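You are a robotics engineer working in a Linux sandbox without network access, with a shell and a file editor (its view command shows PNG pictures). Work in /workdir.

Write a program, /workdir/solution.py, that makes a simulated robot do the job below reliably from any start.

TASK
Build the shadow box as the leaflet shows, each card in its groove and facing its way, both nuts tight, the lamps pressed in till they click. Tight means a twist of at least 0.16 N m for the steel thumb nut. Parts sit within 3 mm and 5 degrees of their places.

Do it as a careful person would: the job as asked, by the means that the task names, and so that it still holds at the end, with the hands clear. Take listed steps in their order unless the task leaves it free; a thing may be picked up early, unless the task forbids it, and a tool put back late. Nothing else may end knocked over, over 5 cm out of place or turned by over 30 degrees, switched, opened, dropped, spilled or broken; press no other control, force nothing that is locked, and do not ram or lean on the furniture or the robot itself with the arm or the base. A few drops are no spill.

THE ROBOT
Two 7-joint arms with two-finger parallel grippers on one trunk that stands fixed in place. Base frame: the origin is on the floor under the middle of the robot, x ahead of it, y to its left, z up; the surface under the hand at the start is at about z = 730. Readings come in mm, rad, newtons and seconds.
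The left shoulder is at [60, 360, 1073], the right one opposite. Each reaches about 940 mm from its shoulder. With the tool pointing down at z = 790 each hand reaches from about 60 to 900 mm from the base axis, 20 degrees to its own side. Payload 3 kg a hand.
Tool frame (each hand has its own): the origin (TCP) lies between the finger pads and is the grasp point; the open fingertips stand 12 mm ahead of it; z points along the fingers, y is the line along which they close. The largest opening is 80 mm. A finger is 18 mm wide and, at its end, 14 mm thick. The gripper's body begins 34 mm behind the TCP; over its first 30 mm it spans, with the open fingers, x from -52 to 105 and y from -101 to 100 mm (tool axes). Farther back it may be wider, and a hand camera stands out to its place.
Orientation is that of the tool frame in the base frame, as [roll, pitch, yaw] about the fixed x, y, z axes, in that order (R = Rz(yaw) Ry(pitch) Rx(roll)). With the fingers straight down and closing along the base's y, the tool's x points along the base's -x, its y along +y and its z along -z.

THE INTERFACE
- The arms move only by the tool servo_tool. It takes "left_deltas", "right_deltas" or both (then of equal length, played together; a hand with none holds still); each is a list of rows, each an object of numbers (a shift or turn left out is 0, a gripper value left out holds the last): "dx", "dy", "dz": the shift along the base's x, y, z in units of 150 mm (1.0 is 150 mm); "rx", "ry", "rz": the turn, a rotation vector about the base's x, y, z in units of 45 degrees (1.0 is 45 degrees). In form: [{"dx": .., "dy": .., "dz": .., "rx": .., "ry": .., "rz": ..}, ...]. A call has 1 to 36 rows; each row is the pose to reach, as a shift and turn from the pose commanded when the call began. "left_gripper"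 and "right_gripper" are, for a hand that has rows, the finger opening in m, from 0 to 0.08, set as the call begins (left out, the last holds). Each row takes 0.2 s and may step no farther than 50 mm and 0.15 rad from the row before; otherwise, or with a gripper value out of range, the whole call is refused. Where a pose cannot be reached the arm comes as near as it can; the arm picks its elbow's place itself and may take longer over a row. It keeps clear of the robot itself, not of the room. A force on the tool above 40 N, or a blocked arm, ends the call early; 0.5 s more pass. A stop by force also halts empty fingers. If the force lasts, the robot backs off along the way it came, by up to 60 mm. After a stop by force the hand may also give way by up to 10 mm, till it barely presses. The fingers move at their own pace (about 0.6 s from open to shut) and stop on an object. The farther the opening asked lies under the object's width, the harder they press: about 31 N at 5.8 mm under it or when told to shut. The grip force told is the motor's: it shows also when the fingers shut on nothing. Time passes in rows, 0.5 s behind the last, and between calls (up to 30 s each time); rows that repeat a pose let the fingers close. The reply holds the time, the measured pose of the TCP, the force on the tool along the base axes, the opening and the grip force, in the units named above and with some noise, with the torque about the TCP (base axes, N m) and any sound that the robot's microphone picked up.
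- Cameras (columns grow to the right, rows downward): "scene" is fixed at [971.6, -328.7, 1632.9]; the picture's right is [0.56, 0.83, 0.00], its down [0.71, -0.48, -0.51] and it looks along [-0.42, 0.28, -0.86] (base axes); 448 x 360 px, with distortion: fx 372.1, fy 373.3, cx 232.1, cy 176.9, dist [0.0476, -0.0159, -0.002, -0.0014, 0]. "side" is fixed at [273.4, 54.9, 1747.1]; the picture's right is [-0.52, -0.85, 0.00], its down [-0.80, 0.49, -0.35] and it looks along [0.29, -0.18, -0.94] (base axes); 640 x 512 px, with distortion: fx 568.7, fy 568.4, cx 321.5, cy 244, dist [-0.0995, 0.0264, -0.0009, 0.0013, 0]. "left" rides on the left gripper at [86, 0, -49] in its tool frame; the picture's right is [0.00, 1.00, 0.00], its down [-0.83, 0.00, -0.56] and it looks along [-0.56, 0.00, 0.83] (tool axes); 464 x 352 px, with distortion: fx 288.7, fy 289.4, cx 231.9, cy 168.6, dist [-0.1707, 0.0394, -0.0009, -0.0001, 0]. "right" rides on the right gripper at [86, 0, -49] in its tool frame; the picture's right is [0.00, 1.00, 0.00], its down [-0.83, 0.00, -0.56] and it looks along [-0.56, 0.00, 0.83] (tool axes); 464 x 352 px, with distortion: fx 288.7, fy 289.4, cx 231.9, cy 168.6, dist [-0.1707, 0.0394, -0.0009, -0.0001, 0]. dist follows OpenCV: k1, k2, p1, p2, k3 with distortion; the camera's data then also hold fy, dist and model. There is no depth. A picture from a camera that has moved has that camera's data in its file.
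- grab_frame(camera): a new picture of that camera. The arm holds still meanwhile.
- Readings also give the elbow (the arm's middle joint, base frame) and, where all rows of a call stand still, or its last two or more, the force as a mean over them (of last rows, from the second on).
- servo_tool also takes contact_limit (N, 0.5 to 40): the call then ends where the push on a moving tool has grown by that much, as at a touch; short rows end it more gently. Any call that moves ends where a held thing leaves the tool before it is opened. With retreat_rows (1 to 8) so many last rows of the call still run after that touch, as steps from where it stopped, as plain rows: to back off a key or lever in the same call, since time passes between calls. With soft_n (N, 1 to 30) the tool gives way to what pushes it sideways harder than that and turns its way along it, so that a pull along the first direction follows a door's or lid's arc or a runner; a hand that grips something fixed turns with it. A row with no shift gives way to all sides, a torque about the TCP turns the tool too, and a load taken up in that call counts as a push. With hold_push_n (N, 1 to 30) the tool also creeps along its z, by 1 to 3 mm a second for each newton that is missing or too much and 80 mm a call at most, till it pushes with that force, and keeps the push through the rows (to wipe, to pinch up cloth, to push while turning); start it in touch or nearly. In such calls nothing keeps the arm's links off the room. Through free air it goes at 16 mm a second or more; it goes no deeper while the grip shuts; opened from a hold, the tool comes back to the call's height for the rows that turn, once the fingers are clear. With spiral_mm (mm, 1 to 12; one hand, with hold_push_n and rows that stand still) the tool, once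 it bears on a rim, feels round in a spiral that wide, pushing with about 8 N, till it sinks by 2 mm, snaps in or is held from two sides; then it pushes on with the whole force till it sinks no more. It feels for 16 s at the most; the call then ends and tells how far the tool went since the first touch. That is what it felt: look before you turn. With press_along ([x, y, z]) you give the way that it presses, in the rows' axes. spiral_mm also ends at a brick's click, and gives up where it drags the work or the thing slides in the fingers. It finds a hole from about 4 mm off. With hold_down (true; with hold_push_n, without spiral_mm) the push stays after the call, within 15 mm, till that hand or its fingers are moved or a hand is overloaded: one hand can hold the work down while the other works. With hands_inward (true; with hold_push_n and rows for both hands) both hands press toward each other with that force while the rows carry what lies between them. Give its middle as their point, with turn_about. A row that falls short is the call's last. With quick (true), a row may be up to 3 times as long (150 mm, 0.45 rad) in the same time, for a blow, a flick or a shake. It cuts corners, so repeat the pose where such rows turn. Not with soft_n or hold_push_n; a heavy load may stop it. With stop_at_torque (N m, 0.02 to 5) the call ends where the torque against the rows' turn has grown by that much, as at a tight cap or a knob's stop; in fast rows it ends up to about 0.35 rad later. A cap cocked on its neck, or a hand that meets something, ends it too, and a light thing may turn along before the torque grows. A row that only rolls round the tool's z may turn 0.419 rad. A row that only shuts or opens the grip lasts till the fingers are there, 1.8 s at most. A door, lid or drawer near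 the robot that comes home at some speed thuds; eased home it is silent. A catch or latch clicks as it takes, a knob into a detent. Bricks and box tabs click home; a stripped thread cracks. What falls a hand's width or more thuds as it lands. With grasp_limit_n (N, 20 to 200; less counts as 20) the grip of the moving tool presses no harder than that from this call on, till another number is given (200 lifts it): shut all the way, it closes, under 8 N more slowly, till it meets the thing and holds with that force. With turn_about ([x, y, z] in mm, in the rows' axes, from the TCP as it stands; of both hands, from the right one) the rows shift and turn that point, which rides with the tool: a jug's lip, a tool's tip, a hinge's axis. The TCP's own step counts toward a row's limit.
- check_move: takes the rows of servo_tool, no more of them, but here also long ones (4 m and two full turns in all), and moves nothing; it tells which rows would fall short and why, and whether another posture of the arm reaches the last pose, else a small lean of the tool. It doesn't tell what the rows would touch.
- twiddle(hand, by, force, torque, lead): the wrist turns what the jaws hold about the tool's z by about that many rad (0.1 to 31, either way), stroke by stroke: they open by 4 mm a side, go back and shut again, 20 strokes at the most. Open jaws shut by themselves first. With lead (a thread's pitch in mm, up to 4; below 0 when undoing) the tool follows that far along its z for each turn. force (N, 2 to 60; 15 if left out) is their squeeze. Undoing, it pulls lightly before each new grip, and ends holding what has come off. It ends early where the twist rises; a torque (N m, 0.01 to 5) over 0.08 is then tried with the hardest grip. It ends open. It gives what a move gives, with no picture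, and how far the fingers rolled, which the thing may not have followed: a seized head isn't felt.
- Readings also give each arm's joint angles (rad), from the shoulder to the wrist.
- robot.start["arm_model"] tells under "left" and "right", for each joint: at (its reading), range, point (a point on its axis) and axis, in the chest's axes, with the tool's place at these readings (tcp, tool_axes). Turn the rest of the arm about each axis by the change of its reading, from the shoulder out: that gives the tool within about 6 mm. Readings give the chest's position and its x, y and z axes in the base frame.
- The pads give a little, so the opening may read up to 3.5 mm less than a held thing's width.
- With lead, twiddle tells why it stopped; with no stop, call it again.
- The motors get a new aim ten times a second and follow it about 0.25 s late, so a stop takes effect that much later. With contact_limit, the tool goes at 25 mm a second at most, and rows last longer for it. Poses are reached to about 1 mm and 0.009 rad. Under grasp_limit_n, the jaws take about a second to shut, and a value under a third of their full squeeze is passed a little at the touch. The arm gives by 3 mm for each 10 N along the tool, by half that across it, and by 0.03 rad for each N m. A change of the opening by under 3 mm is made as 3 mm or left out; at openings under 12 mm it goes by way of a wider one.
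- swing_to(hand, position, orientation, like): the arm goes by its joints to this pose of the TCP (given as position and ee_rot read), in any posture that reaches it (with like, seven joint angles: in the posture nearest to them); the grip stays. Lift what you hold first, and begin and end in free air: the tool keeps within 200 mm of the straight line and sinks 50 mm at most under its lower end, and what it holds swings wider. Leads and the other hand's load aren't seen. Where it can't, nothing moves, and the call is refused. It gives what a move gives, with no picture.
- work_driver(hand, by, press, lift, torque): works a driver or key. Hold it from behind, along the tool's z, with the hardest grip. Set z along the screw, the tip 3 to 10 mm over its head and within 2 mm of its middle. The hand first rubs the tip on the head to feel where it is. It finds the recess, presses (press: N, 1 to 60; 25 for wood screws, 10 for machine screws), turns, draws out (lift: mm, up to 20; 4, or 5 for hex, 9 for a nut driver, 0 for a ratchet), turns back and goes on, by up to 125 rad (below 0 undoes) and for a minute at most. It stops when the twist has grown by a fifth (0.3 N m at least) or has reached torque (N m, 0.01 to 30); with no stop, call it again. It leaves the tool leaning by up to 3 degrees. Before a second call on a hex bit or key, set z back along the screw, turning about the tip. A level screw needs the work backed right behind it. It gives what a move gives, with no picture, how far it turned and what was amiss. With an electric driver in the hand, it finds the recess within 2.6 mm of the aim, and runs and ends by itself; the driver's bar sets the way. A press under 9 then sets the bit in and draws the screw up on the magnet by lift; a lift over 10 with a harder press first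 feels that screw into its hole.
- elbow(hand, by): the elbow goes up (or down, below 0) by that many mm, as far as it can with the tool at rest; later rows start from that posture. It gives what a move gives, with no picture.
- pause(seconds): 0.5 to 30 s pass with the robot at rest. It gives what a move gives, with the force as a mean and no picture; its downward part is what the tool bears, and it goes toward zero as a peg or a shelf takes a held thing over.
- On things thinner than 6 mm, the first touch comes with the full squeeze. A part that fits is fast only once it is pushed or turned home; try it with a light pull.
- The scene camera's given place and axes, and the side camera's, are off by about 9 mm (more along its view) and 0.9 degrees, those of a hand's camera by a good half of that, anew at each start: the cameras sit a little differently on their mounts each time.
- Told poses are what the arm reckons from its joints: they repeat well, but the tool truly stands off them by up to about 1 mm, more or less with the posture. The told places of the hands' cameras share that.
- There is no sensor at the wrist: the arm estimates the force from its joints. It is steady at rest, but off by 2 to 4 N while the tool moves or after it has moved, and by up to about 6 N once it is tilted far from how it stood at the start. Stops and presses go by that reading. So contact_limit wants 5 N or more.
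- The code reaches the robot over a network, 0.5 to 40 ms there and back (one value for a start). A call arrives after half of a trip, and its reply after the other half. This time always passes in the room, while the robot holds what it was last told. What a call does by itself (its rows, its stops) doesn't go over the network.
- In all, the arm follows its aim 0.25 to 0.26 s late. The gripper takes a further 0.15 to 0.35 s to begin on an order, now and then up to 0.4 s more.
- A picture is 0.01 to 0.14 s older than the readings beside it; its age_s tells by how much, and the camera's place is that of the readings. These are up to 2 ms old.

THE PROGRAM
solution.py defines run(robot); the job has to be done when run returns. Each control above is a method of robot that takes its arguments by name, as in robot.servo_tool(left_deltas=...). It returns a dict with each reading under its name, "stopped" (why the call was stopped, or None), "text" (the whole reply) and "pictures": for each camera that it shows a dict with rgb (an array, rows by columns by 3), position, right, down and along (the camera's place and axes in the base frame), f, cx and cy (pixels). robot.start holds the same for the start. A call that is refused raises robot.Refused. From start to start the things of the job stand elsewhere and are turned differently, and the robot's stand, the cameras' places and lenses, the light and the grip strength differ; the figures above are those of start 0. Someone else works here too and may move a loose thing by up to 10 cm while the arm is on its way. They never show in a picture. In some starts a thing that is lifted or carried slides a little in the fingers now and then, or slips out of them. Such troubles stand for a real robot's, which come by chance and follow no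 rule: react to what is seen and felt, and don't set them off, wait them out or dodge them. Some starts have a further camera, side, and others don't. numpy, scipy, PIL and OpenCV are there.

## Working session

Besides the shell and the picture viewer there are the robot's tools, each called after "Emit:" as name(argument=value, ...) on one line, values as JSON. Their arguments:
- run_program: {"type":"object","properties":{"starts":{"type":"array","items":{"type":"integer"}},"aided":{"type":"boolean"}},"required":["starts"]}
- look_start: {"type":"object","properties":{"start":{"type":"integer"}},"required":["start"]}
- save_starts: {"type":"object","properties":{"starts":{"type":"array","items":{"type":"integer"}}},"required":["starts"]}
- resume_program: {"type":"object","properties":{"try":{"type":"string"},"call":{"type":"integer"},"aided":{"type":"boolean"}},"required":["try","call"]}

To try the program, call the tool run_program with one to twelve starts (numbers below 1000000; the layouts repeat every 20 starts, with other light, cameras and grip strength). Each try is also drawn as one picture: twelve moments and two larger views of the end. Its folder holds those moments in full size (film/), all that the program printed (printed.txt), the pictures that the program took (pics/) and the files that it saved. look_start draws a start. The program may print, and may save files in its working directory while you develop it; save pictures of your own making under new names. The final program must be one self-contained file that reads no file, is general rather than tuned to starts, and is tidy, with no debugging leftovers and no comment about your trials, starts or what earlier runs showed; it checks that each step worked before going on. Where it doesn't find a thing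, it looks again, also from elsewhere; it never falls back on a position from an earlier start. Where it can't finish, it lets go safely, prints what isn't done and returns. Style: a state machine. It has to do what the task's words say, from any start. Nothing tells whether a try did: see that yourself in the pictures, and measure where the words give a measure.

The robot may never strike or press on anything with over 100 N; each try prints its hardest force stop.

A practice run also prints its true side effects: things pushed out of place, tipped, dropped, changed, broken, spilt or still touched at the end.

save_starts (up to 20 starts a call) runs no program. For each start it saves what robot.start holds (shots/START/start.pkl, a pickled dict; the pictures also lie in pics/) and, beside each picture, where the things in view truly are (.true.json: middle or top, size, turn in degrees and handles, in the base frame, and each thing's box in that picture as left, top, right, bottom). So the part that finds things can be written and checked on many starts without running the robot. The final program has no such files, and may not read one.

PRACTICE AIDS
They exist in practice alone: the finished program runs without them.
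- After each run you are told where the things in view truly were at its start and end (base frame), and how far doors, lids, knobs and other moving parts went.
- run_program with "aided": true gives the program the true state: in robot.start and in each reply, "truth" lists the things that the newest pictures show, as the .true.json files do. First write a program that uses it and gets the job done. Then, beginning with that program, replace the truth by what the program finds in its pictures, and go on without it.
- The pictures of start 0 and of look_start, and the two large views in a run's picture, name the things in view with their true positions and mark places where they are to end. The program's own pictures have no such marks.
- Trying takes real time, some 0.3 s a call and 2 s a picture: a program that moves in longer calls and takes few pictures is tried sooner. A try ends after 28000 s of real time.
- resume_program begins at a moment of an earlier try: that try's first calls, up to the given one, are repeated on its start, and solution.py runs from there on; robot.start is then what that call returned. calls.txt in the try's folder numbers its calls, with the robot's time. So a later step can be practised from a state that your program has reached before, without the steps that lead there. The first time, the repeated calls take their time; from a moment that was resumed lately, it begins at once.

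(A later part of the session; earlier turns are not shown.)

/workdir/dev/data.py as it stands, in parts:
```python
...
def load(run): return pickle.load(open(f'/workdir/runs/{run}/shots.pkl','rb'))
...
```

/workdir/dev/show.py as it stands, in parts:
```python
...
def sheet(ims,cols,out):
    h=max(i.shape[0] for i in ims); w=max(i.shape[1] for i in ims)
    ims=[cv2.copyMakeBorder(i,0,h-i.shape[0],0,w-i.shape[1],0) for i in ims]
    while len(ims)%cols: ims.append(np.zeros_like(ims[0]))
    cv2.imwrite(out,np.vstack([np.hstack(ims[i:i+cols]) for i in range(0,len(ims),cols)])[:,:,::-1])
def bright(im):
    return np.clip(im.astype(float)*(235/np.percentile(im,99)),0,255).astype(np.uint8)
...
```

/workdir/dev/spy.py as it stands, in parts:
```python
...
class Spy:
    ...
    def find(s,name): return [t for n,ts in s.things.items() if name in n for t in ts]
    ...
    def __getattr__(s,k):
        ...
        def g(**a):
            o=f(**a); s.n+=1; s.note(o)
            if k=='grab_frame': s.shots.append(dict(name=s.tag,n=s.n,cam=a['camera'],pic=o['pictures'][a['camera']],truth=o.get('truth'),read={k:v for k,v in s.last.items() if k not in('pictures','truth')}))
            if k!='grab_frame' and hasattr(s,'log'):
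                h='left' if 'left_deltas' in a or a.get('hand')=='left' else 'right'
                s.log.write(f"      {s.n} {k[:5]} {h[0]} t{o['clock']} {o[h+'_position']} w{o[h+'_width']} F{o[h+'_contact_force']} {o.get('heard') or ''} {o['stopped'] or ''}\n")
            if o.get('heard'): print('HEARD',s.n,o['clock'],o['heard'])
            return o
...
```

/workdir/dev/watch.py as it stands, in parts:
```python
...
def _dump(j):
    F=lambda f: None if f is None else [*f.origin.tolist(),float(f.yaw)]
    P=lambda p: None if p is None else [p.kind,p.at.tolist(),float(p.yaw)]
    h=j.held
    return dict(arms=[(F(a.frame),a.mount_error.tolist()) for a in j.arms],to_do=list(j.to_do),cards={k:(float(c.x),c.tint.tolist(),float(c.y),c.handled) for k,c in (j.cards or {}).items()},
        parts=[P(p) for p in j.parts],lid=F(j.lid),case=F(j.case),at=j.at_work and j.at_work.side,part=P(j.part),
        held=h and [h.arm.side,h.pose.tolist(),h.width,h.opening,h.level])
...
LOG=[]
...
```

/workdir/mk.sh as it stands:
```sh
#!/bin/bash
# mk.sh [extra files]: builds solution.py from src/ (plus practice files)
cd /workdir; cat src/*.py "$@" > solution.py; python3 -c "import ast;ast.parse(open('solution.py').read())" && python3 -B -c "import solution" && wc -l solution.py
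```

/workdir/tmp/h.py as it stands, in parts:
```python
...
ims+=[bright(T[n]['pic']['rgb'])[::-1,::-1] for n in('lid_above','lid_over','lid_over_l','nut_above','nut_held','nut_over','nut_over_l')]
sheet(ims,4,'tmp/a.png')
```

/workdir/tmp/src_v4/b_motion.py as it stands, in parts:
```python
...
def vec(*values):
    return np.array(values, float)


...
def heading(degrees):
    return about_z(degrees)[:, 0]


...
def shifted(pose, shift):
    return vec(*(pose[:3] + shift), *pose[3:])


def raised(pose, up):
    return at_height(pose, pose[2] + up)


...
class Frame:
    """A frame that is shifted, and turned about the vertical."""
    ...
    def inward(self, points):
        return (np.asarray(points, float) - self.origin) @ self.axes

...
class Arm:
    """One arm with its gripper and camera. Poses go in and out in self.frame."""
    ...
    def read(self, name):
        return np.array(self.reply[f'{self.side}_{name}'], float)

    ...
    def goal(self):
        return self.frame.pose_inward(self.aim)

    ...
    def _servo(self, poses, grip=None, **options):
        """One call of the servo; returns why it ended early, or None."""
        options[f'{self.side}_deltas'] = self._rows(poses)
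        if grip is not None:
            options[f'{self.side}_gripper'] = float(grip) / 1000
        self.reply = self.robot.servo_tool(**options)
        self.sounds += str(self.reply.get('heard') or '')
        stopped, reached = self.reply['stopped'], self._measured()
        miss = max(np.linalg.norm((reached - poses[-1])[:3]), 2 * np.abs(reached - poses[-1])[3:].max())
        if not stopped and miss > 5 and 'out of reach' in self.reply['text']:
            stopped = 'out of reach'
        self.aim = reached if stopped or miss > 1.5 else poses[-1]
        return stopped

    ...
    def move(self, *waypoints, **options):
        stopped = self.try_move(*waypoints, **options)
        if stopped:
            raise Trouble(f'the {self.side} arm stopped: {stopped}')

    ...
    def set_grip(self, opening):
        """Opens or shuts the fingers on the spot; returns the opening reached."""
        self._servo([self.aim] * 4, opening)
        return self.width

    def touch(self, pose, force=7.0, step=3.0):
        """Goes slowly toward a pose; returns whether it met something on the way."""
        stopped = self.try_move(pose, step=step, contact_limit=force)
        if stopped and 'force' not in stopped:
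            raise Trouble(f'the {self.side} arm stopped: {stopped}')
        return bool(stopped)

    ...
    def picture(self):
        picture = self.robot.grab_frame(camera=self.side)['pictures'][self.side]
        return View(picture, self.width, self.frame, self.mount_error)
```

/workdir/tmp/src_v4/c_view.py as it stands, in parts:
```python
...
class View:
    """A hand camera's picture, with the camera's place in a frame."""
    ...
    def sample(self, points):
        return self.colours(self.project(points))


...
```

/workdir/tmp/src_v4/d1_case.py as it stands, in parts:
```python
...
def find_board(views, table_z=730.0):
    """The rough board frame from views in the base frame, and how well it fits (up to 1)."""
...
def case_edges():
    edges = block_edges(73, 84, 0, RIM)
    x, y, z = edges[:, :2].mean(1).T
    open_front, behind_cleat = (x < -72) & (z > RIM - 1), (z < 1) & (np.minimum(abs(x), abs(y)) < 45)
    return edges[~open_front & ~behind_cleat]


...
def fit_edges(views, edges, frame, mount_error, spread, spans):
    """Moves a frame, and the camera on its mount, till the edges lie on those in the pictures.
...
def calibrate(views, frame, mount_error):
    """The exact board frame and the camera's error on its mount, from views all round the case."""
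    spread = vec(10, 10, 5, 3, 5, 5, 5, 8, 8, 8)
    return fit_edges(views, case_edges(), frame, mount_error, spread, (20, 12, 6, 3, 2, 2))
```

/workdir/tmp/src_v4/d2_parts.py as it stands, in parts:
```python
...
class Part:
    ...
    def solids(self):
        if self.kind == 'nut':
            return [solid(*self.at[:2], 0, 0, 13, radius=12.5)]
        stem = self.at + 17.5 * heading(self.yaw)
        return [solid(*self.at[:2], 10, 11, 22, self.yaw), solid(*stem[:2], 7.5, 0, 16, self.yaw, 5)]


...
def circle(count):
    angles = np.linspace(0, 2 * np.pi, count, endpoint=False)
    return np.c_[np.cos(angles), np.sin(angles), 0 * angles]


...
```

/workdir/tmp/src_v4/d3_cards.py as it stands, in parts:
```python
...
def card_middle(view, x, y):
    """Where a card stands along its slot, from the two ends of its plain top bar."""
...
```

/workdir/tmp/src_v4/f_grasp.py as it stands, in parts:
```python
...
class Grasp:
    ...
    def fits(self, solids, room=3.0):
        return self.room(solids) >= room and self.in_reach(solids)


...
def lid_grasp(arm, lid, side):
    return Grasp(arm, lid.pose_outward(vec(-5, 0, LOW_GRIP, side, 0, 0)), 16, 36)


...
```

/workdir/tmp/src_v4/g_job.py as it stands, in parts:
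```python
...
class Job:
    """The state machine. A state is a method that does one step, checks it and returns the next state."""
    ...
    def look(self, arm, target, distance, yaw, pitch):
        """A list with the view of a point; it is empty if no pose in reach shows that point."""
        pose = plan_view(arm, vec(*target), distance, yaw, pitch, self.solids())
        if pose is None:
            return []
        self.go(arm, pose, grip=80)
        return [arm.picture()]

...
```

```bash
cd /workdir; ls runs/022_start215/pics | grep png | tr '\n' ' '; echo; sed -n 215,330p runs/022_start215/calls.txt | sed 's/servo_tool/sv/;s/grab_frame/PIC/' | tr '\n' ';'; cat dev/res.py; cat dev/spy.py; cat dev/watch.py
```

```text
000_left.png 000_right.png 000_scene.png 000_side.png 005_left.png 008_left.png 010_left.png 013_left.png 015_left.png 017_left.png 020_left.png 022_left.png 024_left.png 028_left.png 031_left.png 033_left.png 036_left.png 038_left.png 041_left.png 043_left.png 047_right.png 050_right.png 052_right.png 054_right.png 057_right.png 059_right.png 061_right.png 064_right.png 066_right.png 069_right.png 071_right.png 074_right.png 076_right.png 079_right.png 081_right.png 083_right.png 086_right.png 100_right.png 123_right.png 125_right.png 128_right.png 130_right.png 132_right.png 149_left.png 163_left.png 177_left.png 190_left.png 200_left.png 202_left.png 206_right.png 208_right.png 210_right.png 212_right.png 214_right.png 219_left.png 232_left.png 234_left.png 247_left.png 263_left.png 265_left.png 269_right.png 271_right.png 273_right.png 275_right.png 277_right.png 282_left.png 308_left.png 311_left.png 314_right.png 316_right.png 319_right.png 321_right.png 323_right.png 328_left.png 355_left.png 357_left.png 360_right.png 362_right.png 366_right.png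 368_right.png 370_right.png 374_left.png 400_left.png 402_left.png 406_right.png 409_right.png 411_right.png 414_right.png 416_right.png 420_left.png 446_left.png 448_left.png 453_right.png 455_right.png 457_right.png 460_right.png 462_right.png 466_left.png 492_left.png 494_left.png 498_right.png 500_right.png 502_right.png 505_right.png 507_right.png 511_left.png 537_left.png 539_left.png 542_right.png 545_right.png 547_right.png 549_right.png 553_right.png 557_left.png 583_left.png 585_left.png 588_right.png 591_right.png 593_right.png 596_right.png 598_right.png 602_left.png 626_left.png 628_left.png 631_right.png 634_right.png 636_right.png 639_right.png 641_right.png 646_left.png 
215 385.4 s sv;216 387.7 s sv;217 390.4 s sv;218 393.4 s sv;219 396.5 s sv;220 398.9 s sv;221 400.6 s sv;222 401.7 s sv;223 405.2 s sv;224 405.2 s PIC;225 407.9 s sv;226 407.9 s PIC;227 411.5 s sv;228 412.9 s elbow;229 416.9 s sv;230 416.9 s PIC;231 419.6 s sv;232 419.6 s PIC;233 421.9 s sv;234 422.0 s PIC;235 424.1 s sv;236 424.1 s PIC;237 426.3 s sv;238 426.3 s PIC;239 431.4 s sv;240 432.1 s sv;241 436.4 s sv;242 436.4 s PIC;243 440.1 s sv;244 442.0 s sv;245 443.7 s sv;246 444.9 s sv;247 446.7 s sv;248 449.3 s sv;249 451.4 s sv;250 452.5 s sv;251 453.8 s sv;252 454.9 s sv;253 456.4 s sv;254 457.5 s sv;255 459.0 s sv;256 460.1 s sv;257 461.6 s sv;258 462.7 s sv;259 464.2 s sv;260 465.6 s sv;261 467.1 s sv;262 470.1 s sv;263 472.4 s sv;264 474.1 s sv;265 475.2 s sv;266 478.2 s sv;267 478.2 s PIC;268 480.3 s sv;269 480.4 s PIC;270 484.1 s sv;271 488.2 s sv;272 488.2 s PIC;273 490.9 s sv;274 490.9 s PIC;275 493.1 s sv;276 494.2 s elbow;277 494.2 s PIC;278 496.4 s sv;279 496.4 s PIC;280 498.6 s sv;281 498.6 s PIC;282 503.6 s sv;283 504.7 s sv;284 509.0 s sv;285 509.0 s PIC;286 511.9 s sv;287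 514.4 s sv;288 516.1 s sv;289 517.3 s sv;290 518.4 s sv;291 520.9 s sv;292 522.9 s sv;293 524.0 s sv;294 525.4 s sv;295 526.5 s sv;296 528.0 s sv;297 529.1 s sv;298 530.5 s sv;299 531.7 s sv;300 533.1 s sv;301 534.2 s sv;302 535.6 s sv;303 536.8 s sv;304 538.2 s sv;305 541.2 s sv;306 543.6 s sv;307 545.7 s sv;308 547.0 s sv;309 547.7 s sv;310 550.7 s sv;311 550.7 s PIC;312 552.8 s sv;313 552.9 s PIC;314 556.4 s sv;315 560.4 s sv;316 560.4 s PIC;317 562.5 s sv;318 562.5 s PIC;319 564.8 s sv;320 565.9 s elbow;321 565.9 s PIC;322 568.1 s sv;323 568.1 s PIC;324 570.3 s sv;325 570.3 s PIC;326 575.4 s sv;327 576.7 s sv;328 580.2 s sv;329 580.2 s PIC;330 583.2 s sv;# res.py RUN N : builds solution.py that resumes at the state that began after call N
import sys,pickle,glob,os
run=glob.glob(f'/workdir/runs/{sys.argv[1]}*')[0]
s=[s for s in pickle.load(open(run+'/states.pkl','rb')) if s['n']==int(sys.argv[2])][-1]
if len(sys.argv)>3: s['state']=sys.argv[3]
open('/workdir/tmp/resume.py','w').write('RESUME='+repr(s).replace('np.float64','float')+'\n')
os.system('/workdir/mk.sh dev/spy.py dev/watch.py tmp/resume.py'); print(run,s['n'],s['state'],s['blob']['to_do'][:1])

# ---------------------------------------------------------------- practice only
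import pickle
np.set_printoptions(precision=1,suppress=True,linewidth=170)
class Spy:
    def __init__(s,r):
        s.r=r; s.start=r.start; s.Refused=r.Refused; s.last=r.start; s.n=0; s.things={}; s.shots=[]; s.tag=''; s.note(r.start)
    def note(s,o):
        if 'clock' in o: s.last=o
        seen={}
        for t in o.get('truth') or []: seen.setdefault(t['name'],[]).append(t)
        for n,ts in seen.items():
            old=s.things.get(n,[])
            if ('nut' in n or 'lamp' in n) and len(ts)==1 and old:
                far=max(old,key=lambda t:np.linalg.norm(np.array(t['centre'])-ts[0]['centre']))
                if np.linalg.norm(np.array(far['centre'])-ts[0]['centre'])>15: ts=ts+[far]
            s.things[n]=ts
    def find(s,name): return [t for n,ts in s.things.items() if name in n for t in ts]
    def save(s): pickle.dump(s.shots,open('shots.pkl','wb'))
    def __getattr__(s,k):
        if k=='log': raise AttributeError(k)
        f=getattr(s.r,k)
        def g(**a):
            o=f(**a); s.n+=1; s.note(o)
            if k=='grab_frame': s.shots.append(dict(name=s.tag,n=s.n,cam=a['camera'],pic=o['pictures'][a['camera']],truth=o.get('truth'),read={k:v for k,v in s.last.items() if k not in('pictures','truth')}))
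            if k!='grab_frame' and hasattr(s,'log'):
                h='left' if 'left_deltas' in a or a.get('hand')=='left' else 'right'
                s.log.write(f"      {s.n} {k[:5]} {h[0]} t{o['clock']} {o[h+'_position']} w{o[h+'_width']} F{o[h+'_contact_force']} {o.get('heard') or ''} {o['stopped'] or ''}\n")
            if o.get('heard'): print('HEARD',s.n,o['clock'],o['heard'])
            return o
        return g
def st(arm,tag=''):
    print(tag,'#',arm.robot.n,'t',arm.reply['clock'],arm.pose,'F',arm.read('contact_force'),'T',np.round(arm.read('torque'),3).tolist(),'w',arm.width,'g',arm.read('grip_force'),'|',arm.reply['stopped'])
def snap(arm,tag,cam=None):
    arm.robot.tag=tag; return arm.robot.grab_frame(camera=cam or arm.side)
def tell(robot,frame,name):
    print('   ',name,[(frame.inward(t['centre']),t['tilt'],t['yaw']) for t in robot.find(name)])
def run(robot):
    robot=Spy(robot)
    try: go(robot)
    finally: robot.save()
# logs every state, tags pictures, stores the job's state for resuming
def _wrap(name):
    f=getattr(Job,name)
    def g(self):
        r=self.robot; r.tag=name+'_'+(self.to_do[0].replace(' ','') if self.to_do else '')
        r.states.append(dict(n=r.n,state=name,blob=_dump(self)))
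        r.log.write(f"{r.n} t{r.last['clock']:.0f} real{time.time()-T0:.0f} {name} {self.to_do[:1]}\n"); r.log.flush()
        return f(self)
    g.__name__=name; setattr(Job,name,g)
def _dump(j):
    F=lambda f: None if f is None else [*f.origin.tolist(),float(f.yaw)]
    P=lambda p: None if p is None else [p.kind,p.at.tolist(),float(p.yaw)]
    h=j.held
    return dict(arms=[(F(a.frame),a.mount_error.tolist()) for a in j.arms],to_do=list(j.to_do),cards={k:(float(c.x),c.tint.tolist(),float(c.y),c.handled) for k,c in (j.cards or {}).items()},
        parts=[P(p) for p in j.parts],lid=F(j.lid),case=F(j.case),at=j.at_work and j.at_work.side,part=P(j.part),
        held=h and [h.arm.side,h.pose.tolist(),h.width,h.opening,h.level])
def _card(x,t,y=215.,h=True):
    c=Card(x,vec(*t)); c.y,c.handled=y,h; return c
def _load(j,b):
    F=lambda f: None if f is None else Frame(*f)
    P=lambda p: None if p is None else Part(p[0],vec(*p[1]),p[2])
    for a,(f,e) in zip(j.arms,b['arms']): a.frame,a.mount_error=F(f),vec(*e)
    j.to_do=b['to_do']; j.cards={k:_card(*v) for k,v in b['cards'].items()}; j.parts=[P(p) for p in b['parts']]
    j.lid,j.case,j.part=F(b['lid']),F(b['case']),P(b['part']); j.at_work=b['at'] and getattr(j,b['at'])
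    h=b['held']; j.held=h and Grasp(getattr(j,h[0]),vec(*h[1]),*h[2:])
import inspect,time
T0=time.time()
for _n,_f in list(vars(Job).items()):
    if inspect.isfunction(_f) and list(inspect.signature(_f).parameters)==['self'] and _n not in('run','park','holding','check_hold','done','solids_on_board','aim_at_lid','choose'): _wrap(_n)
RESUME=None
LOG=[]
def note(*a): LOG[0].write('   > '+' '.join(str(x) for x in a)+'\n'); LOG[0].flush()
_ft=Job.feel_top
def _feel(self,at,e):
    t=_ft(self,at,e); note('top',at,e,t and round(t,2)); return t
Job.feel_top=_feel
_sh=Card.shows
def _shows(self,v,x,y,z):
    note('tint',round(x),round(y,1),z,np.round(tint_gap(band_tints(v,x,y,z),self.tint).astype(float),2).tolist()); return _sh(self,v,x,y,z)
Card.shows=_shows
_tk=Job.take
def _take(self,g):
    note('take',g.arm.side,g.pose,'w',g.width,'o',g.opening,'room',round(g.room(self.solids(self.lid if g.width==16 else None)),1)); return _tk(self,g)
Job.take=_take
_sd=Job.set_down
def _down(self,g):
    note('down',g.pose); return _sd(self,g)
Job.set_down=_down
_fp=find_parts
def find_parts(v,s):
    P=_fp(v,s); note('parts',len(v),[(p.kind,*np.round(p.at[:2],1).tolist(),round(p.yaw),round(float(p.score),2)) for p in P]); return P
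_fe=fit_edges
def fit_edges(*a):
    f,e,sh=_fe(*a); note('edges',f.origin,round(f.yaw,2),e,round(sh,2)); return f,e,sh
_fb=find_board
def find_board(*a):
    f,sc=_fb(*a); note('board',f.origin,f.yaw,round(float(sc),2)); return f,sc
_mc=match_cards
def match_cards(v):
    c=_mc(v)
    if c:
        t=np.array([k.tint for k in c.values()]); note('cards',[float(k.x) for k in c.values()]==[109,1,-107,-35,73,-143,-71,37],np.round((t[7]-t[6]).astype(float),2).tolist(),np.round(tint_gap(np.array(list(CARD_TINTS.values())),t-t.mean(0)),2).max())
    return c
_rc=Job.recover
def _rec(self,state):
    import sys; note('TROUBLE',state.__name__,sys.exc_info()[1]); return _rc(self,state)
Job.recover=_rec
Job.done=lambda self: self.to_do.pop(0)
def go(robot):
    robot.states=[]; robot.log=open('states.txt','w'); LOG.append(robot.log); j=Job(robot); j.first=j.find_case
    try:
        if RESUME:
            robot.n=RESUME['n']; _load(j,RESUME['blob']); j.first=getattr(j,RESUME['state'])
        j.run(j.first)
    finally: pickle.dump(robot.states,open('states.pkl','wb'))
```

```bash
cd /workdir; cat > dev/pics.py <<'E'
# pics.py RUN cols scale name...
import sys,cv2,numpy as np,glob
sys.path.insert(0,'dev'); from show import sheet,bright
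run=glob.glob(f'runs/{sys.argv[1]}*')[0]; sc=float(sys.argv[3]); ims=[]
for n in sys.argv[4:]:
    f=glob.glob(f'{run}/pics/{int(n):03d}_*.png')[0]
    im=cv2.resize(bright(cv2.imread(f)[:,:,::-1]),None,fx=sc,fy=sc,interpolation=cv2.INTER_CUBIC)
    cv2.putText(im,f.split('/')[-1],(4,14),0,0.5,(255,255,0),1); ims.append(im)
sheet(ims,int(sys.argv[2]),'tmp/a.png')
E
python3 dev/pics.py 022_start231 3 0.9 75 78 80 83 85 88 102 125 127; cp tmp/a.png tmp/b.png;  python3 dev/pics.py 022_start215 3 0.9 234 247 263 265 282 308 311 328 646
```

```text
(no output)
```

View /workdir/tmp/b.png

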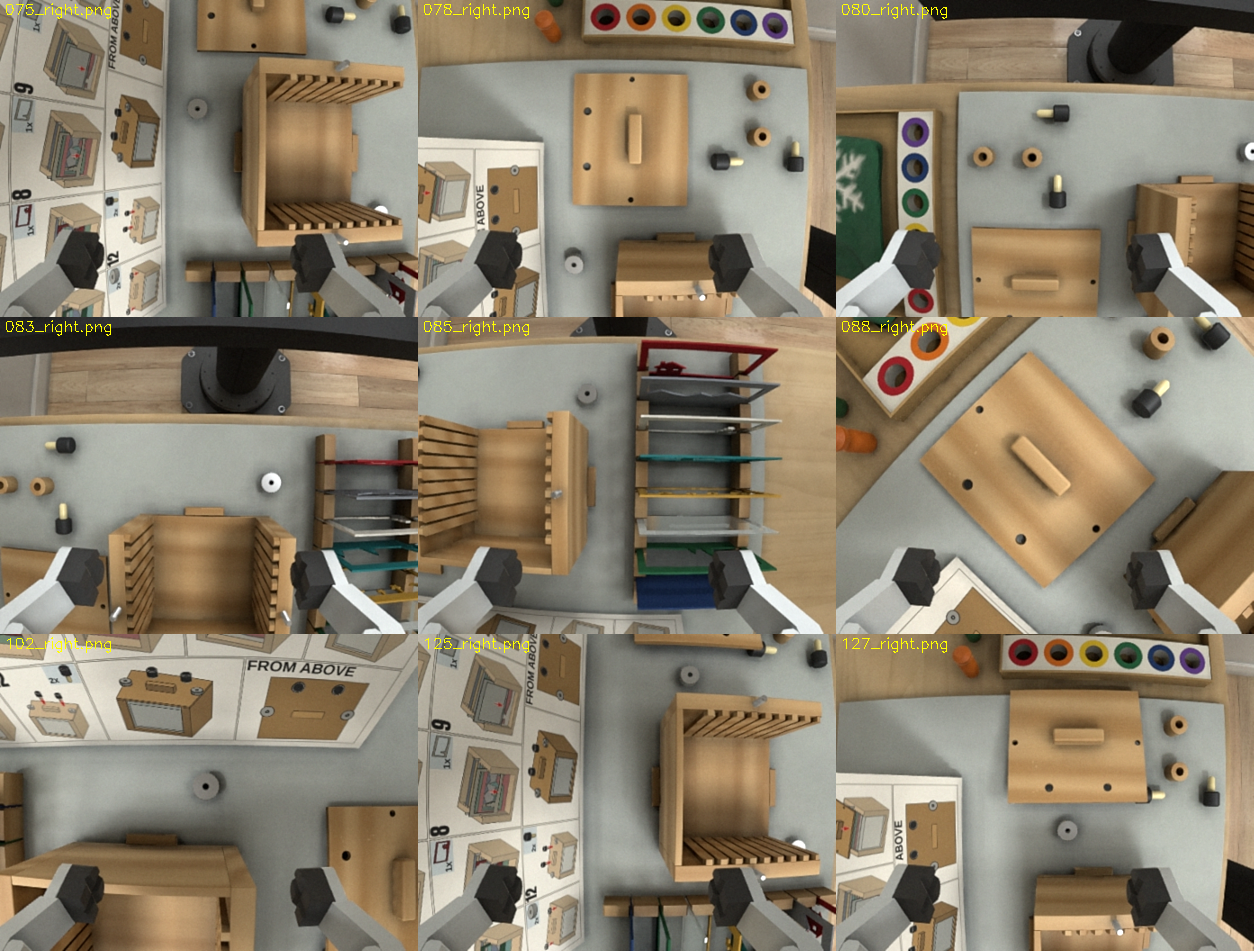

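View /workdir/tmp/a.png

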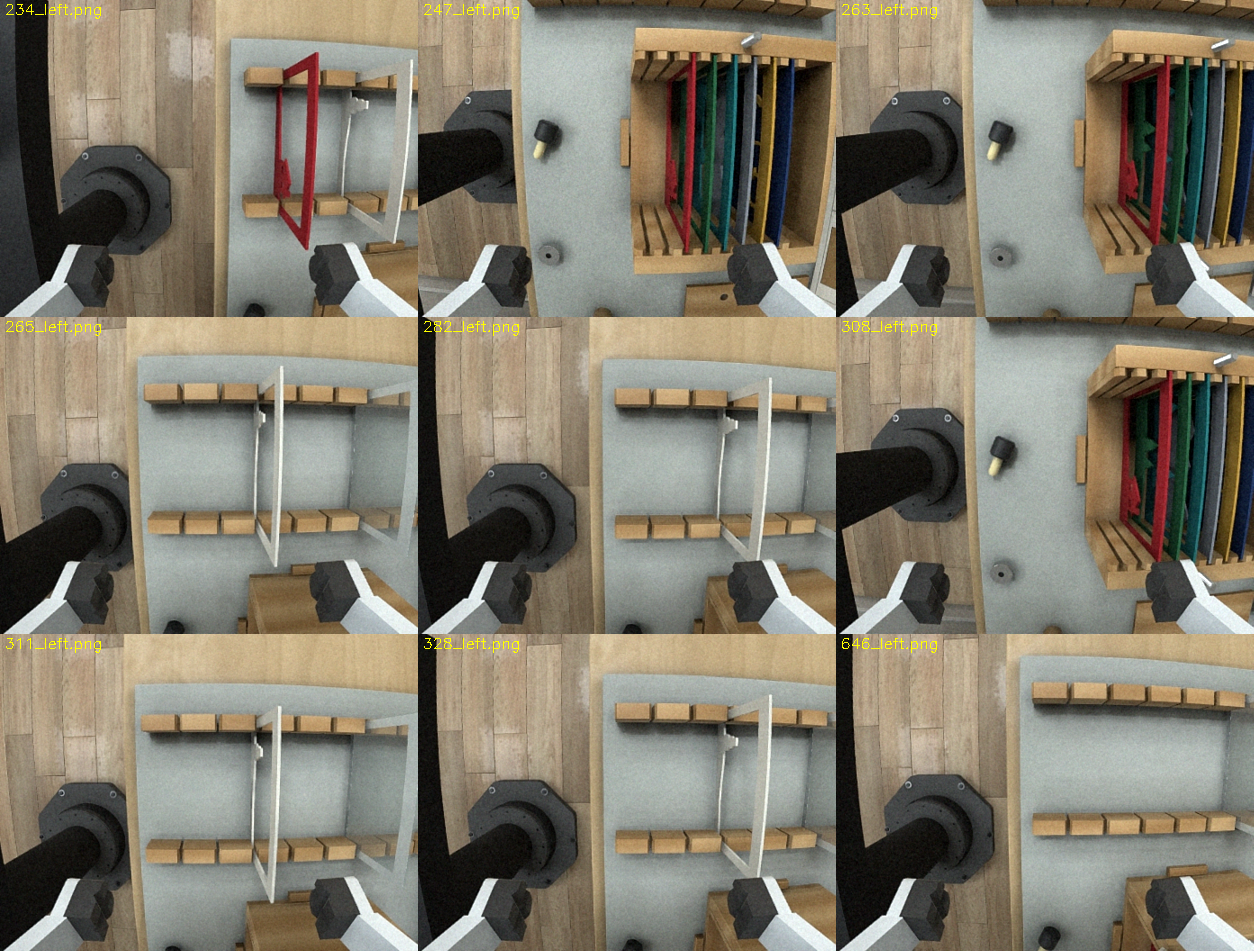

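```bash
cd /workdir; cat runs/022_start215/pics/265_left.json; cat > dev/off.py <<'E'
import sys,json,glob,cv2,numpy as np
sys.path.insert(0,'/workdir')
exec(''.join(open(f).read() for f in sorted(glob.glob('/workdir/src/*.py'))))
np.set_printoptions(precision=1,suppress=True,linewidth=170)
def pics(run):
    out={}
    for f in sorted(glob.glob(glob.glob(f'/workdir/runs/{run}*')[0]+'/pics/*.png')):
        n,cam=f.split('/')[-1][:-4].split('_')
        if int(n)==0: continue
        d=json.load(open(f[:-4]+'.json')); d['rgb']=cv2.imread(f)[:,:,::-1].copy(); d['cam']=cam; out[int(n)]=d
    return out
E
```

```text
{"position": [472.9, 331.9, 1007.7], "right": [1.0, 0.0019, -0.0053], "down": [0.0026, -0.9902, 0.1401], "along": [-0.005, -0.1401, -0.9902], "f": 288.7, "cx": 231.9, "cy": 168.6, "fy": 289.4, "dist": [-0.1707, 0.0394, -0.0009, -0.0001, 0], "model": "radial", "age_s": 0.096}
```

```bash
cd /workdir; cat > tmp/u1.py <<'E'
exec(open('/workdir/dev/off.py').read())
import pickle
P=pics('022_start215')
L=[n for n in P if P[n]['cam']=='left']; R=[n for n in P if P[n]['cam']=='right']
print(L,R)
V=lambda n,f=Frame(),e=np.zeros(6): View(P[n],80,f,e)
def cal(ns):
    views=[V(n) for n in ns]; rough,s=find_board(views); f,e,sh=calibrate(views,rough,np.zeros(6)); print(f.origin,f.yaw,e,sh); return f,e
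fl,el=cal(L[2:13]); fr,er=cal(R[:11])
pickle.dump((fl.origin,fl.yaw,el,fr.origin,fr.yaw,er),open('/workdir/tmp/c215.pkl','wb'))
for n in (234,265,282,311,328,357,374,402,420,448,466,494,511,539,557,585,602,628):
    v=V(n,fl,el); print(n,v.position,card_middle(v,-143. if n==234 else -71.,215.))
for k in [R.index(n) for n in (206,269,314,360,406)]:
    views=[V(n,fr,er) for n in R[k:k+5]]
    f,_,sh=fit_edges(views,case_edges(),fr,er,vec(2,2,.3,1,0,0,0,0,0,0),(6,3,2,2)); print(R[k],fr.inward(f.origin),round(f.yaw-fr.yaw,2),round(sh,2))
E
python3 tmp/u1.py
```

```text
[5, 8, 10, 13, 15, 17, 20, 22, 24, 28, 31, 33, 36, 38, 41, 43, 149, 163, 177, 190, 200, 202, 219, 232, 234, 247, 263, 265, 282, 308, 311, 328, 355, 357, 374, 400, 402, 420, 446, 448, 466, 492, 494, 511, 537, 539, 557, 583, 585, 602, 626, 628, 646] [47, 50, 52, 54, 57, 59, 61, 64, 66, 69, 71, 74, 76, 79, 81, 83, 86, 100, 123, 125, 128, 130, 132, 206, 208, 210, 212, 214, 269, 271, 273, 275, 277, 314, 316, 319, 321, 323, 360, 362, 366, 368, 370, 406, 409, 411, 414, 416, 453, 455, 457, 460, 462, 498, 500, 502, 505, 507, 542, 545, 547, 549, 553, 588, 591, 593, 596, 598, 631, 634, 636, 639, 641]
[589.2  95.2 739.1] 0.22412891626299994 [-3.2 -3.4  1.1  4.6 12.1  2.6] 0.845360824742268
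[588.4  97.  739. ] 0.03726628650315843 [ -3.5  -2.3  -4.6 -12.9   4.1   0.1] 0.9772727272727273
234 [-214.1  242.4  266.8] 216.0
265 [-118.5  240.4  267.1] 216.5
282 [-168.1  245.9  266.6] 226.5
311 [-117.8  253.3  266.5] 215.5
328 [-167.8  243.6  266.9] 225.5
357 [-117.8  254.   266. ] 212.5
374 [-167.8  239.3  265.8] 224.0
402 [-118.9  252.1  266.4] 212.0
420 [-168.   239.4  266.8] 223.5
448 [-118.1  249.8  266.8] 208.5
466 [-168.4  236.2  266.8] 223.0
494 [-118.2  248.4  266.7] 208.5
511 [-168.2  238.3  267.2] 224.0
539 [-117.8  249.5  266.6] 209.0
557 [-168.3  237.9  267.7] 223.5
585 [-118.4  252.5  266.5] 206.0
602 [-167.8  233.3  266.8] 221.5
628 [-118.6  249.8  266.3] 197.0
206 [ 1.1 -0.1 -0.4] -0.11 0.84
269 [1.1 0.1 0.1] -0.04 0.95
314 [ 0.8 -0.1 -0.1] -0.02 0.84
360 [ 0.9 -0.2 -0. ] 0.09 0.92
406 [ 0.5 -0.2  0.4] 0.16 0.93
```

```bash
cd /workdir; cat > tmp/u2.py <<'E'
exec(open('/workdir/dev/off.py').read())
import pickle
sys.path.insert(0,'/workdir/dev'); from show import sheet,bright
P=pics('022_start215')
o,y,el,*_=pickle.load(open('/workdir/tmp/c215.pkl','rb')); fl=Frame(*o,y)
ims=[]
for n in (234,265,282,328,628):
    v=View(P[n],80,fl,el); x=-71.
    ys=np.arange(110,320,.25); zs=np.arange(125,-5,-.5)
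    pts=np.stack(np.broadcast_arrays(x-1,ys[None],zs[:,None]),-1)
    rgb,free=v.sample(pts); im=np.ascontiguousarray(bright(rgb)); im[~free]//=3
    m=card_middle(v,x,215.)
    for yy in (m-68,m+68): cv2.circle(im,(int((yy-110)*4),int((125-93)*2)),3,(255,0,0),-1)
    ims.append(im[:150])
sheet(ims,1,'/workdir/tmp/a.png')
E
python3 tmp/u2.py
```

```text
(no output)
```

View /workdir/tmp/a.png

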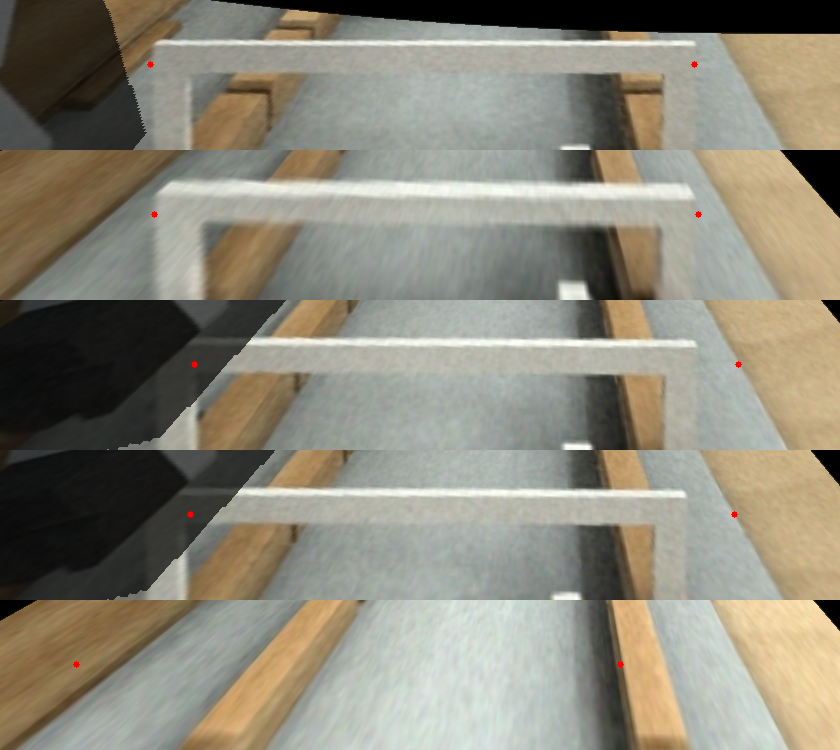

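```bash
cd /workdir; sed -n 150,226p runs/022_start215/calls.txt | sed 's/servo_tool/sv/;s/grab_frame/PIC/' | awk '{printf "%s:%s(%.1f) ",$1,$4,$2-p; p=$2}'; echo; grep -h -A22 "insert_card \['white" runs/018_start115/states.txt | head -30; grep -l "sticks" runs/*/printed.txt
```

```text
150:sv(267.4) 151:sv(1.9) 152:sv(3.1) 153:sv(2.7) 154:sv(3.1) 155:sv(1.7) 156:sv(1.0) 157:sv(2.7) 158:PIC(0.0) 159:sv(3.5) 160:elbow(1.2) 161:sv(1.7) 162:sv(1.7) 163:sv(1.1) 164:sv(1.2) 165:sv(1.5) 166:sv(3.1) 167:PIC(0.0) 168:sv(2.2) 169:PIC(0.0) 170:sv(3.8) 171:sv(4.0) 172:PIC(0.0) 173:sv(2.8) 174:PIC(0.0) 175:sv(2.2) 176:PIC(0.1) 177:sv(2.2) 178:PIC(0.0) 179:sv(2.2) 180:PIC(0.0) 181:sv(5.1) 182:sv(0.9) 183:sv(3.5) 184:PIC(0.0) 185:sv(3.0) 186:sv(1.7) 187:sv(1.8) 188:sv(1.1) 189:sv(1.1) 190:sv(2.5) 191:sv(2.8) 192:sv(3.1) 193:sv(1.7) 194:sv(0.9) 195:sv(2.6) 196:PIC(0.0) 197:sv(2.9) 198:PIC(0.0) 199:sv(3.2) 200:sv(2.5) 201:sv(1.7) 202:sv(1.1) 203:sv(1.1) 204:sv(2.5) 205:sv(2.8) 206:sv(3.1) 207:sv(1.7) 208:sv(1.1) 209:sv(2.5) 210:PIC(0.0) 211:sv(3.6) 212:sv(1.7) 213:sv(1.7) 214:sv(1.1) 215:sv(1.2) 216:sv(2.3) 217:sv(2.7) 218:sv(3.0) 219:sv(3.1) 220:sv(2.4) 221:sv(1.7) 222:sv(1.1) 223:sv(3.5) 224:PIC(0.0) 225:sv(2.7) 226:PIC(0.0) 
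190 t341 real677 insert_card ['white card']
      191 servo l t343.1 [540.1, 95.1, 952.4] w1.9 F[-0.3, 0.5, 1.3]  
      192 servo l t345.8 [539.8, 95.0, 926.6] w1.9 F[0.8, 0.3, -0.1]  
      193 servo l t348.9 [539.7, 95.2, 863.7] w1.9 F[-0.2, 0.6, 0.0]  
      194 servo l t350.6 [539.7, 95.1, 863.7] w14.1 F[-0.1, 0.4, 0.1]  
      195 servo l t351.6 [540.1, 95.7, 924.0] w14.1 F[-0.1, -0.6, -0.8]  
195 t352 real706 check_card ['white card']
      196 servo l t354.1 [470.0, 63.4, 935.5] w79.8 F[0.6, 0.0, -1.1]  
      197 elbow l t355.2 [470.2, 63.7, 935.6] w79.8 F[0.1, 0.3, -1.3]  
   > tint -49 0.0 103 [0.06]
198 t355 real709 take_card ['pane']
   > take left [ 37. 215.  92. -90.   0.   0.] w 2 o 20 room -20.0
      199 servo l t359.0 [625.9, 310.4, 860.7] w20.2 F[-0.4, 0.1, -0.1]  
      200 servo l t360.7 [625.3, 310.3, 830.5] w20.2 F[-0.3, 1.0, 0.2]  
      201 servo l t362.4 [625.2, 310.5, 830.5] w1.9 F[-1.0, 1.4, 0.3]  
      202 servo l t363.5 [625.2, 310.1, 860.8] w1.9 F[-0.1, 0.1, -2.2]  
      203 servo l t364.6 [626.1, 310.1, 974.8] w1.9 F[0.5, 0.6, 0.0]  
203 t365 real730 insert_card ['pane']
      204 servo l t367.1 [525.3, 95.2, 952.7] w1.9 F[-0.1, -0.1, -0.3]  
      205 servo l t369.9 [525.8, 95.1, 927.1] w1.9 F[-0.1, 0.3, 0.2]  
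      206 servo l t373.0 [525.8, 95.0, 863.3] w1.9 F[-0.2, 1.1, 1.4]  
      207 servo l t374.7 [525.9, 95.0, 863.4] w14.1 F[0.1, 1.0, 1.7]  
      208 servo l t375.6 [525.6, 95.0, 923.9] w14.1 F[0.4, 0.4, -0.2]  
runs/022_start215/printed.txt
```

```bash
cd /workdir; cat > dev/ex_stick.py <<'E'

def go(robot):
    arm=Arm(robot,'left'); p0=arm.goal.copy(); out=open('stick.txt','w')
    def say(tag,pic=False):
        s=f"{tag} {arm.pose-p0} F{arm.read('contact_force')} T{np.round(arm.read('torque'),2).tolist()} w{arm.width} {str(arm.reply.get('stopped'))[:60]}"
        if pic:
            robot.grab_frame(camera='scene')
            s+=' '+str([(t['centre'],t['tilt'],t['yaw']) for t in robot.find('white')])
        print(s,file=out,flush=True)
    say('start',True); print(p0,robot.find('white'),robot.find('case'),file=out)
    arm.touch(raised(p0,-26),7,2.5); say('in',True)
    arm.touch(raised(p0,-89),7,5); say('down',True)
    arm.move(raised(arm.goal,0)); arm.set_grip(None); say('rest')
    arm.touch(raised(p0,-89),7,5); say('down2',True)
    arm.move(p0,step=10); say('out',True)
    for dx,dy in ((0,3),(0,-3),(0,6),(0,-6),(0,11),(0,-11),(5,0),(-5,0),(5,4),(3,0),(-3,0)):
        q=shifted(p0,vec(dx,dy,0)); arm.move(raised(q,-4)); say(f'  over {dx} {dy}')
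        arm.touch(raised(q,-26),7,2.5); say(f'touch {dx} {dy}')
        arm.move(raised(q,-4),step=10)
    say('end',True)
E
./mk.sh dev/spy.py dev/ex_stick.py
```

```text
1623 solution.py
```

Emit:
resume_program(try="runs/022_start215", call=216, aided=true)

```text
start 215: the program ran to its end; ended at 435 s after 45 calls; force stops 0; side effects: sb white is still touched; picture: runs/023_start215/film.png
truly, at the start (base frame, mm): clear pane middle [625.0, 310.0, 789.0], turned -90.0 degrees; white scene card middle [517.0, 310.0, 789.0], turned -90.0 degrees; red scene card middle [445.0, 310.0, 789.0], turned -90.0 degrees; green scene card middle [661.0, 310.0, 789.0], turned -90.0 degrees; teal scene card middle [553.0, 310.0, 789.0], turned -90.0 degrees; grey scene card middle [481.0, 310.0, 789.0], turned -90.0 degrees; gold scene card middle [589.0, 310.0, 789.0], turned -90.0 degrees; blue scene card middle [697.0, 310.0, 789.0], turned -90.0 degrees; shadow box lid middle [648.0, -120.0, 751.0], turned -90.0 degrees; steel thumb nut middle [423.0, -33.0, 745.0], turned -179.0 degrees; push-in lamp middle [543.0, -173.0, 750.0], turned 168.0 degrees; steel thumb nut middle [695.0, 64.0, 745.0], turned 31.0 degrees; push-in lamp middle [423.0, 98.0, 750.0], turned -112.0 degrees; shadow box case middle [588.0, 95.0, 803.0], turned -90.0 degrees
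truly, at the end (base frame, mm): clear pane middle [625.0, 310.0, 789.0], turned -90.0 degrees; white scene card middle [538.0, 95.0, 907.0], turned -90.0 degrees; red scene card middle [553.0, 96.0, 799.0], turned -90.0 degrees; green scene card middle [567.0, 95.0, 799.0], turned -90.0 degrees; teal scene card middle [581.0, 96.0, 799.0], turned -90.0 degrees; grey scene card middle [595.0, 95.0, 799.0], turned -90.0 degrees; gold scene card middle [609.0, 96.0, 799.0], turned -90.0 degrees; blue scene card middle [623.0, 96.0, 799.0], turned -90.0 degrees; shadow box lid middle [670.0, -153.0, 751.0], turned 0.0 degrees; steel thumb nut middle [423.0, -33.0, 745.0], turned -179.0 degrees; push-in lamp middle [544.0, -171.0, 750.0], turned 82.0 degrees; steel thumb nut middle [610.0, -36.0, 745.0], turned 14.0 degrees; push-in lamp middle [424.0, 98.0, 750.0], turned -23.0 degrees; shadow box case middle [588.0, 95.0, 803.0], turned -90.0 degrees; shadow box project board middle [677.0, 95.0, 749.0], turned -90.0 degrees; shadow box leaflet middle [856.0, 95.0, 872.0], turned -90.0 degrees
```

```bash
cd /workdir; cat runs/023_start215/stick.txt | cut -c1-260
```

```text
start [0. 0. 0. 0. 0. 0.] F[-0.4  0.5  3.3] T[0.04, -0.1, 0.11] w1.9 None [([540.0, 95.0, 911.0], 0, -90.0)]
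[540.8  95.3 953.4 -90.   -0.2  -0.1] [{'name': 'white scene card', 'centre': [540.0, 95.0, 911.0], 'size': [136.0, 2.0, 100.0], 'yaw': -90.0, 'tilt': 0, 'foot_top_z': [861.0, 961.0]}] [{'name': 'shadow box case', 'centre': [588.0, 95.0, 803.0], 'size': [168.0
in [  0.4  -0.5 -26.4   0.    0.1   0. ] F[ 0.3 -1.1  2.6] T[0.14, 0.09, 0.06] w1.9 None [([540.0, 95.0, 885.0], 1, -90.0)]
down [ -0.3  -0.4 -88.9   0.    0.1   0. ] F[-1.8 -0.2  2.3] T[0.06, 0.0, 0.13] w1.9 None [([540.0, 95.0, 822.0], 1, -90.0)]
rest [ -0.3  -0.3 -88.8  -0.    0.1   0. ] F[-2.  0.  2.] T[0.04, 0.01, 0.14] w1.9 None
down2 [ -0.3  -0.3 -88.8  -0.    0.1   0. ] F[-2.   0.   2.1] T[0.06, 0.0, 0.15] w1.9 None [([540.0, 95.0, 823.0], 1, -90.0)]
out [ 0.1  0.   0.1 -0.1  0.1 -0. ] F[-0.4 -2.  -1.2] T[0.23, -0.08, 0.12] w1.9 None [([540.0, 95.0, 911.0], 1, -90.0)]
  over 0 3 [ 0.6  2.6 -4.1 -0.1  0.1 -0. ] F[-0.8 -2.5  0.2] T[0.24, -0.12, 0.32] w1.9 None
touch 0 3 [  1.    1.8 -14.7   0.   -0.1  -0.1] F[-1.7 -2.9  1.2] T[0.18, -0.06, 0.16] w1.9 stopped in row 7 (left hand): the force on the tool changed 
  over 0 -3 [-0.6 -2.2 -3.8  0.   0.6  0.2] F[-0.8 -0.2 -0.8] T[0.06, -0.04, 0.18] w1.9 None
touch 0 -3 [ -0.6  -1.7 -14.9  -0.1   0.6   0.3] F[-1.2 -0.4  1.6] T[0.06, -0.18, 0.16] w1.9 stopped in row 7 (left hand): the force on the tool changed 
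  over 0 6 [-0.1  5.  -4.  -0.1 -0.1 -0. ] F[-1.4 -1.5  1.2] T[0.21, -0.06, 0.12] w1.9 None
touch 0 6 [ -0.1   5.1 -11.5  -0.    0.3   0. ] F[-2.9 -0.5  2.6] T[0.06, -0.37, 0.16] w1.9 stopped in row 6 (left hand): the force on the tool changed 
  over 0 -6 [-0.3 -5.4 -3.8  0.  -0.3 -0.2] F[-1.5  0.8  1.5] T[-0.14, -0.12, 0.13] w1.9 None
touch 0 -6 [  0.5  -4.8 -12.9   0.   -0.9  -0.3] F[-0.3 -0.2  3.3] T[0.02, -0.12, 0.15] w1.9 stopped in row 6 (left hand): the force on the tool changed 
  over 0 11 [ 0.   9.8 -3.8 -0.   0.1  0.2] F[ 1.2 -2.6  1.2] T[0.23, 0.14, 0.09] w1.9 None
touch 0 11 [  0.   10.1 -11.7   0.1   0.3   0.2] F[ 1.  -2.6  2. ] T[0.41, 0.05, 0.01] w1.9 stopped in row 6 (left hand): the force on the tool changed 
  over 0 -11 [ -0.2 -10.4  -3.7   0.2   0.1  -0.2] F[-0.6 -1.4 -0.1] T[0.08, -0.02, 0.2] w1.9 None
touch 0 -11 [ -0.4 -10.6 -12.    0.1  -0.2  -0.2] F[-0.6 -1.9  2.7] T[0.12, 0.03, 0.09] w1.9 stopped in row 6 (left hand): the force on the tool changed 
  over 5 0 [ 4.3 -0.9 -3.9  0.1  0.1  0.3] F[-3.3 -1.7  2.1] T[0.18, -0.3, 0.12] w1.9 None
touch 5 0 [  4.8   0.2 -11.5   0.1   0.2   0.3] F[-1.9 -0.6  4.7] T[0.25, -0.24, 0.04] w1.9 stopped in row 6 (left hand): the force on the tool changed 
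  over -5 0 [-5.1 -1.1 -4.   0.1 -0.1 -0.1] F[ 0.2 -0.5  2.6] T[-0.02, 0.07, 0.05] w1.9 None
touch -5 0 [ -4.2  -0.8 -11.4   0.2  -0.1  -0.2] F[-1.1 -1.7  2.6] T[0.08, -0.05, 0.19] w1.9 stopped in row 6 (left hand): the force on the tool changed 
  over 5 4 [ 4.1  4.4 -4.1 -0.3  0.1  0.1] F[-0.1 -2.3  2.4] T[0.24, -0.16, 0.02] w1.9 None
touch 5 4 [  4.5   4.1 -12.2  -0.2   0.1   0.1] F[-0.2  0.2  3.2] T[0.04, -0.22, 0.02] w1.9 stopped in row 6 (left hand): the force on the tool changed 
  over 3 0 [ 2.6  0.3 -4.2 -0.2  0.1  0.1] F[-0.1  1.   1.4] T[-0.02, -0.03, 0.04] w1.9 None
touch 3 0 [  2.9   0.8 -11.3  -0.2  -0.3   0.1] F[ 0.6 -0.7  2. ] T[0.06, 0.08, 0.18] w1.9 stopped in row 6 (left hand): the force on the tool changed 
  over -3 0 [-2.9 -0.8 -4.3  0.3  0.1 -0.1] F[ 1.3 -0.8  1.8] T[0.07, 0.05, 0.17] w1.9 None
touch -3 0 [ -2.9  -0.1 -26.5   0.2   0.1  -0. ] F[ 0.7 -1.9  2.3] T[0.22, -0.04, 0.14] w1.9 None
end [-3.  -0.2 -4.   0.3  0.1 -0.1] F[-1.2 -1.5  2. ] T[0.25, -0.24, 0.1] w1.9 None [([538.0, 95.0, 907.0], 0, -90.0)]
```

```bash
cd /workdir
cat > dev/ex_cards.py <<'E'

def go(robot):
    robot.states=[]; robot.log=open('states.txt','w'); LOG.append(robot.log); j=Job(robot)
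    Job.clear_gap=lambda self: None
    s=j.find_case
    while s: s=s()
    pickle.dump(_dump(j),open('job.pkl','wb'))
    for side in (90,-90):
        g=lid_grasp(j.right,j.lid,side)
        if g.fits(j.solids(j.lid)):
            robot.tag=f'hover_{side}'; j.go(j.right,raised(g.pose,30),grip=36); j.right.picture()
    for arm in j.arms:
        yaw=-90 if arm is j.left else 90
        for name,c in sorted(j.cards.items(),key=lambda c:c[1].x):
            if arm is j.right and name not in('red card','white card','pane','grey card'): continue
            for before in (80,55,105):
                robot.tag=f'card_{name}_{before}'
                j.look(arm,vec(c.x-before,c.y,100)+15*heading(yaw),200,yaw,26)
E
./mk.sh dev/spy.py dev/watch.py dev/ex_cards.py
```

```text
1696 solution.py
```

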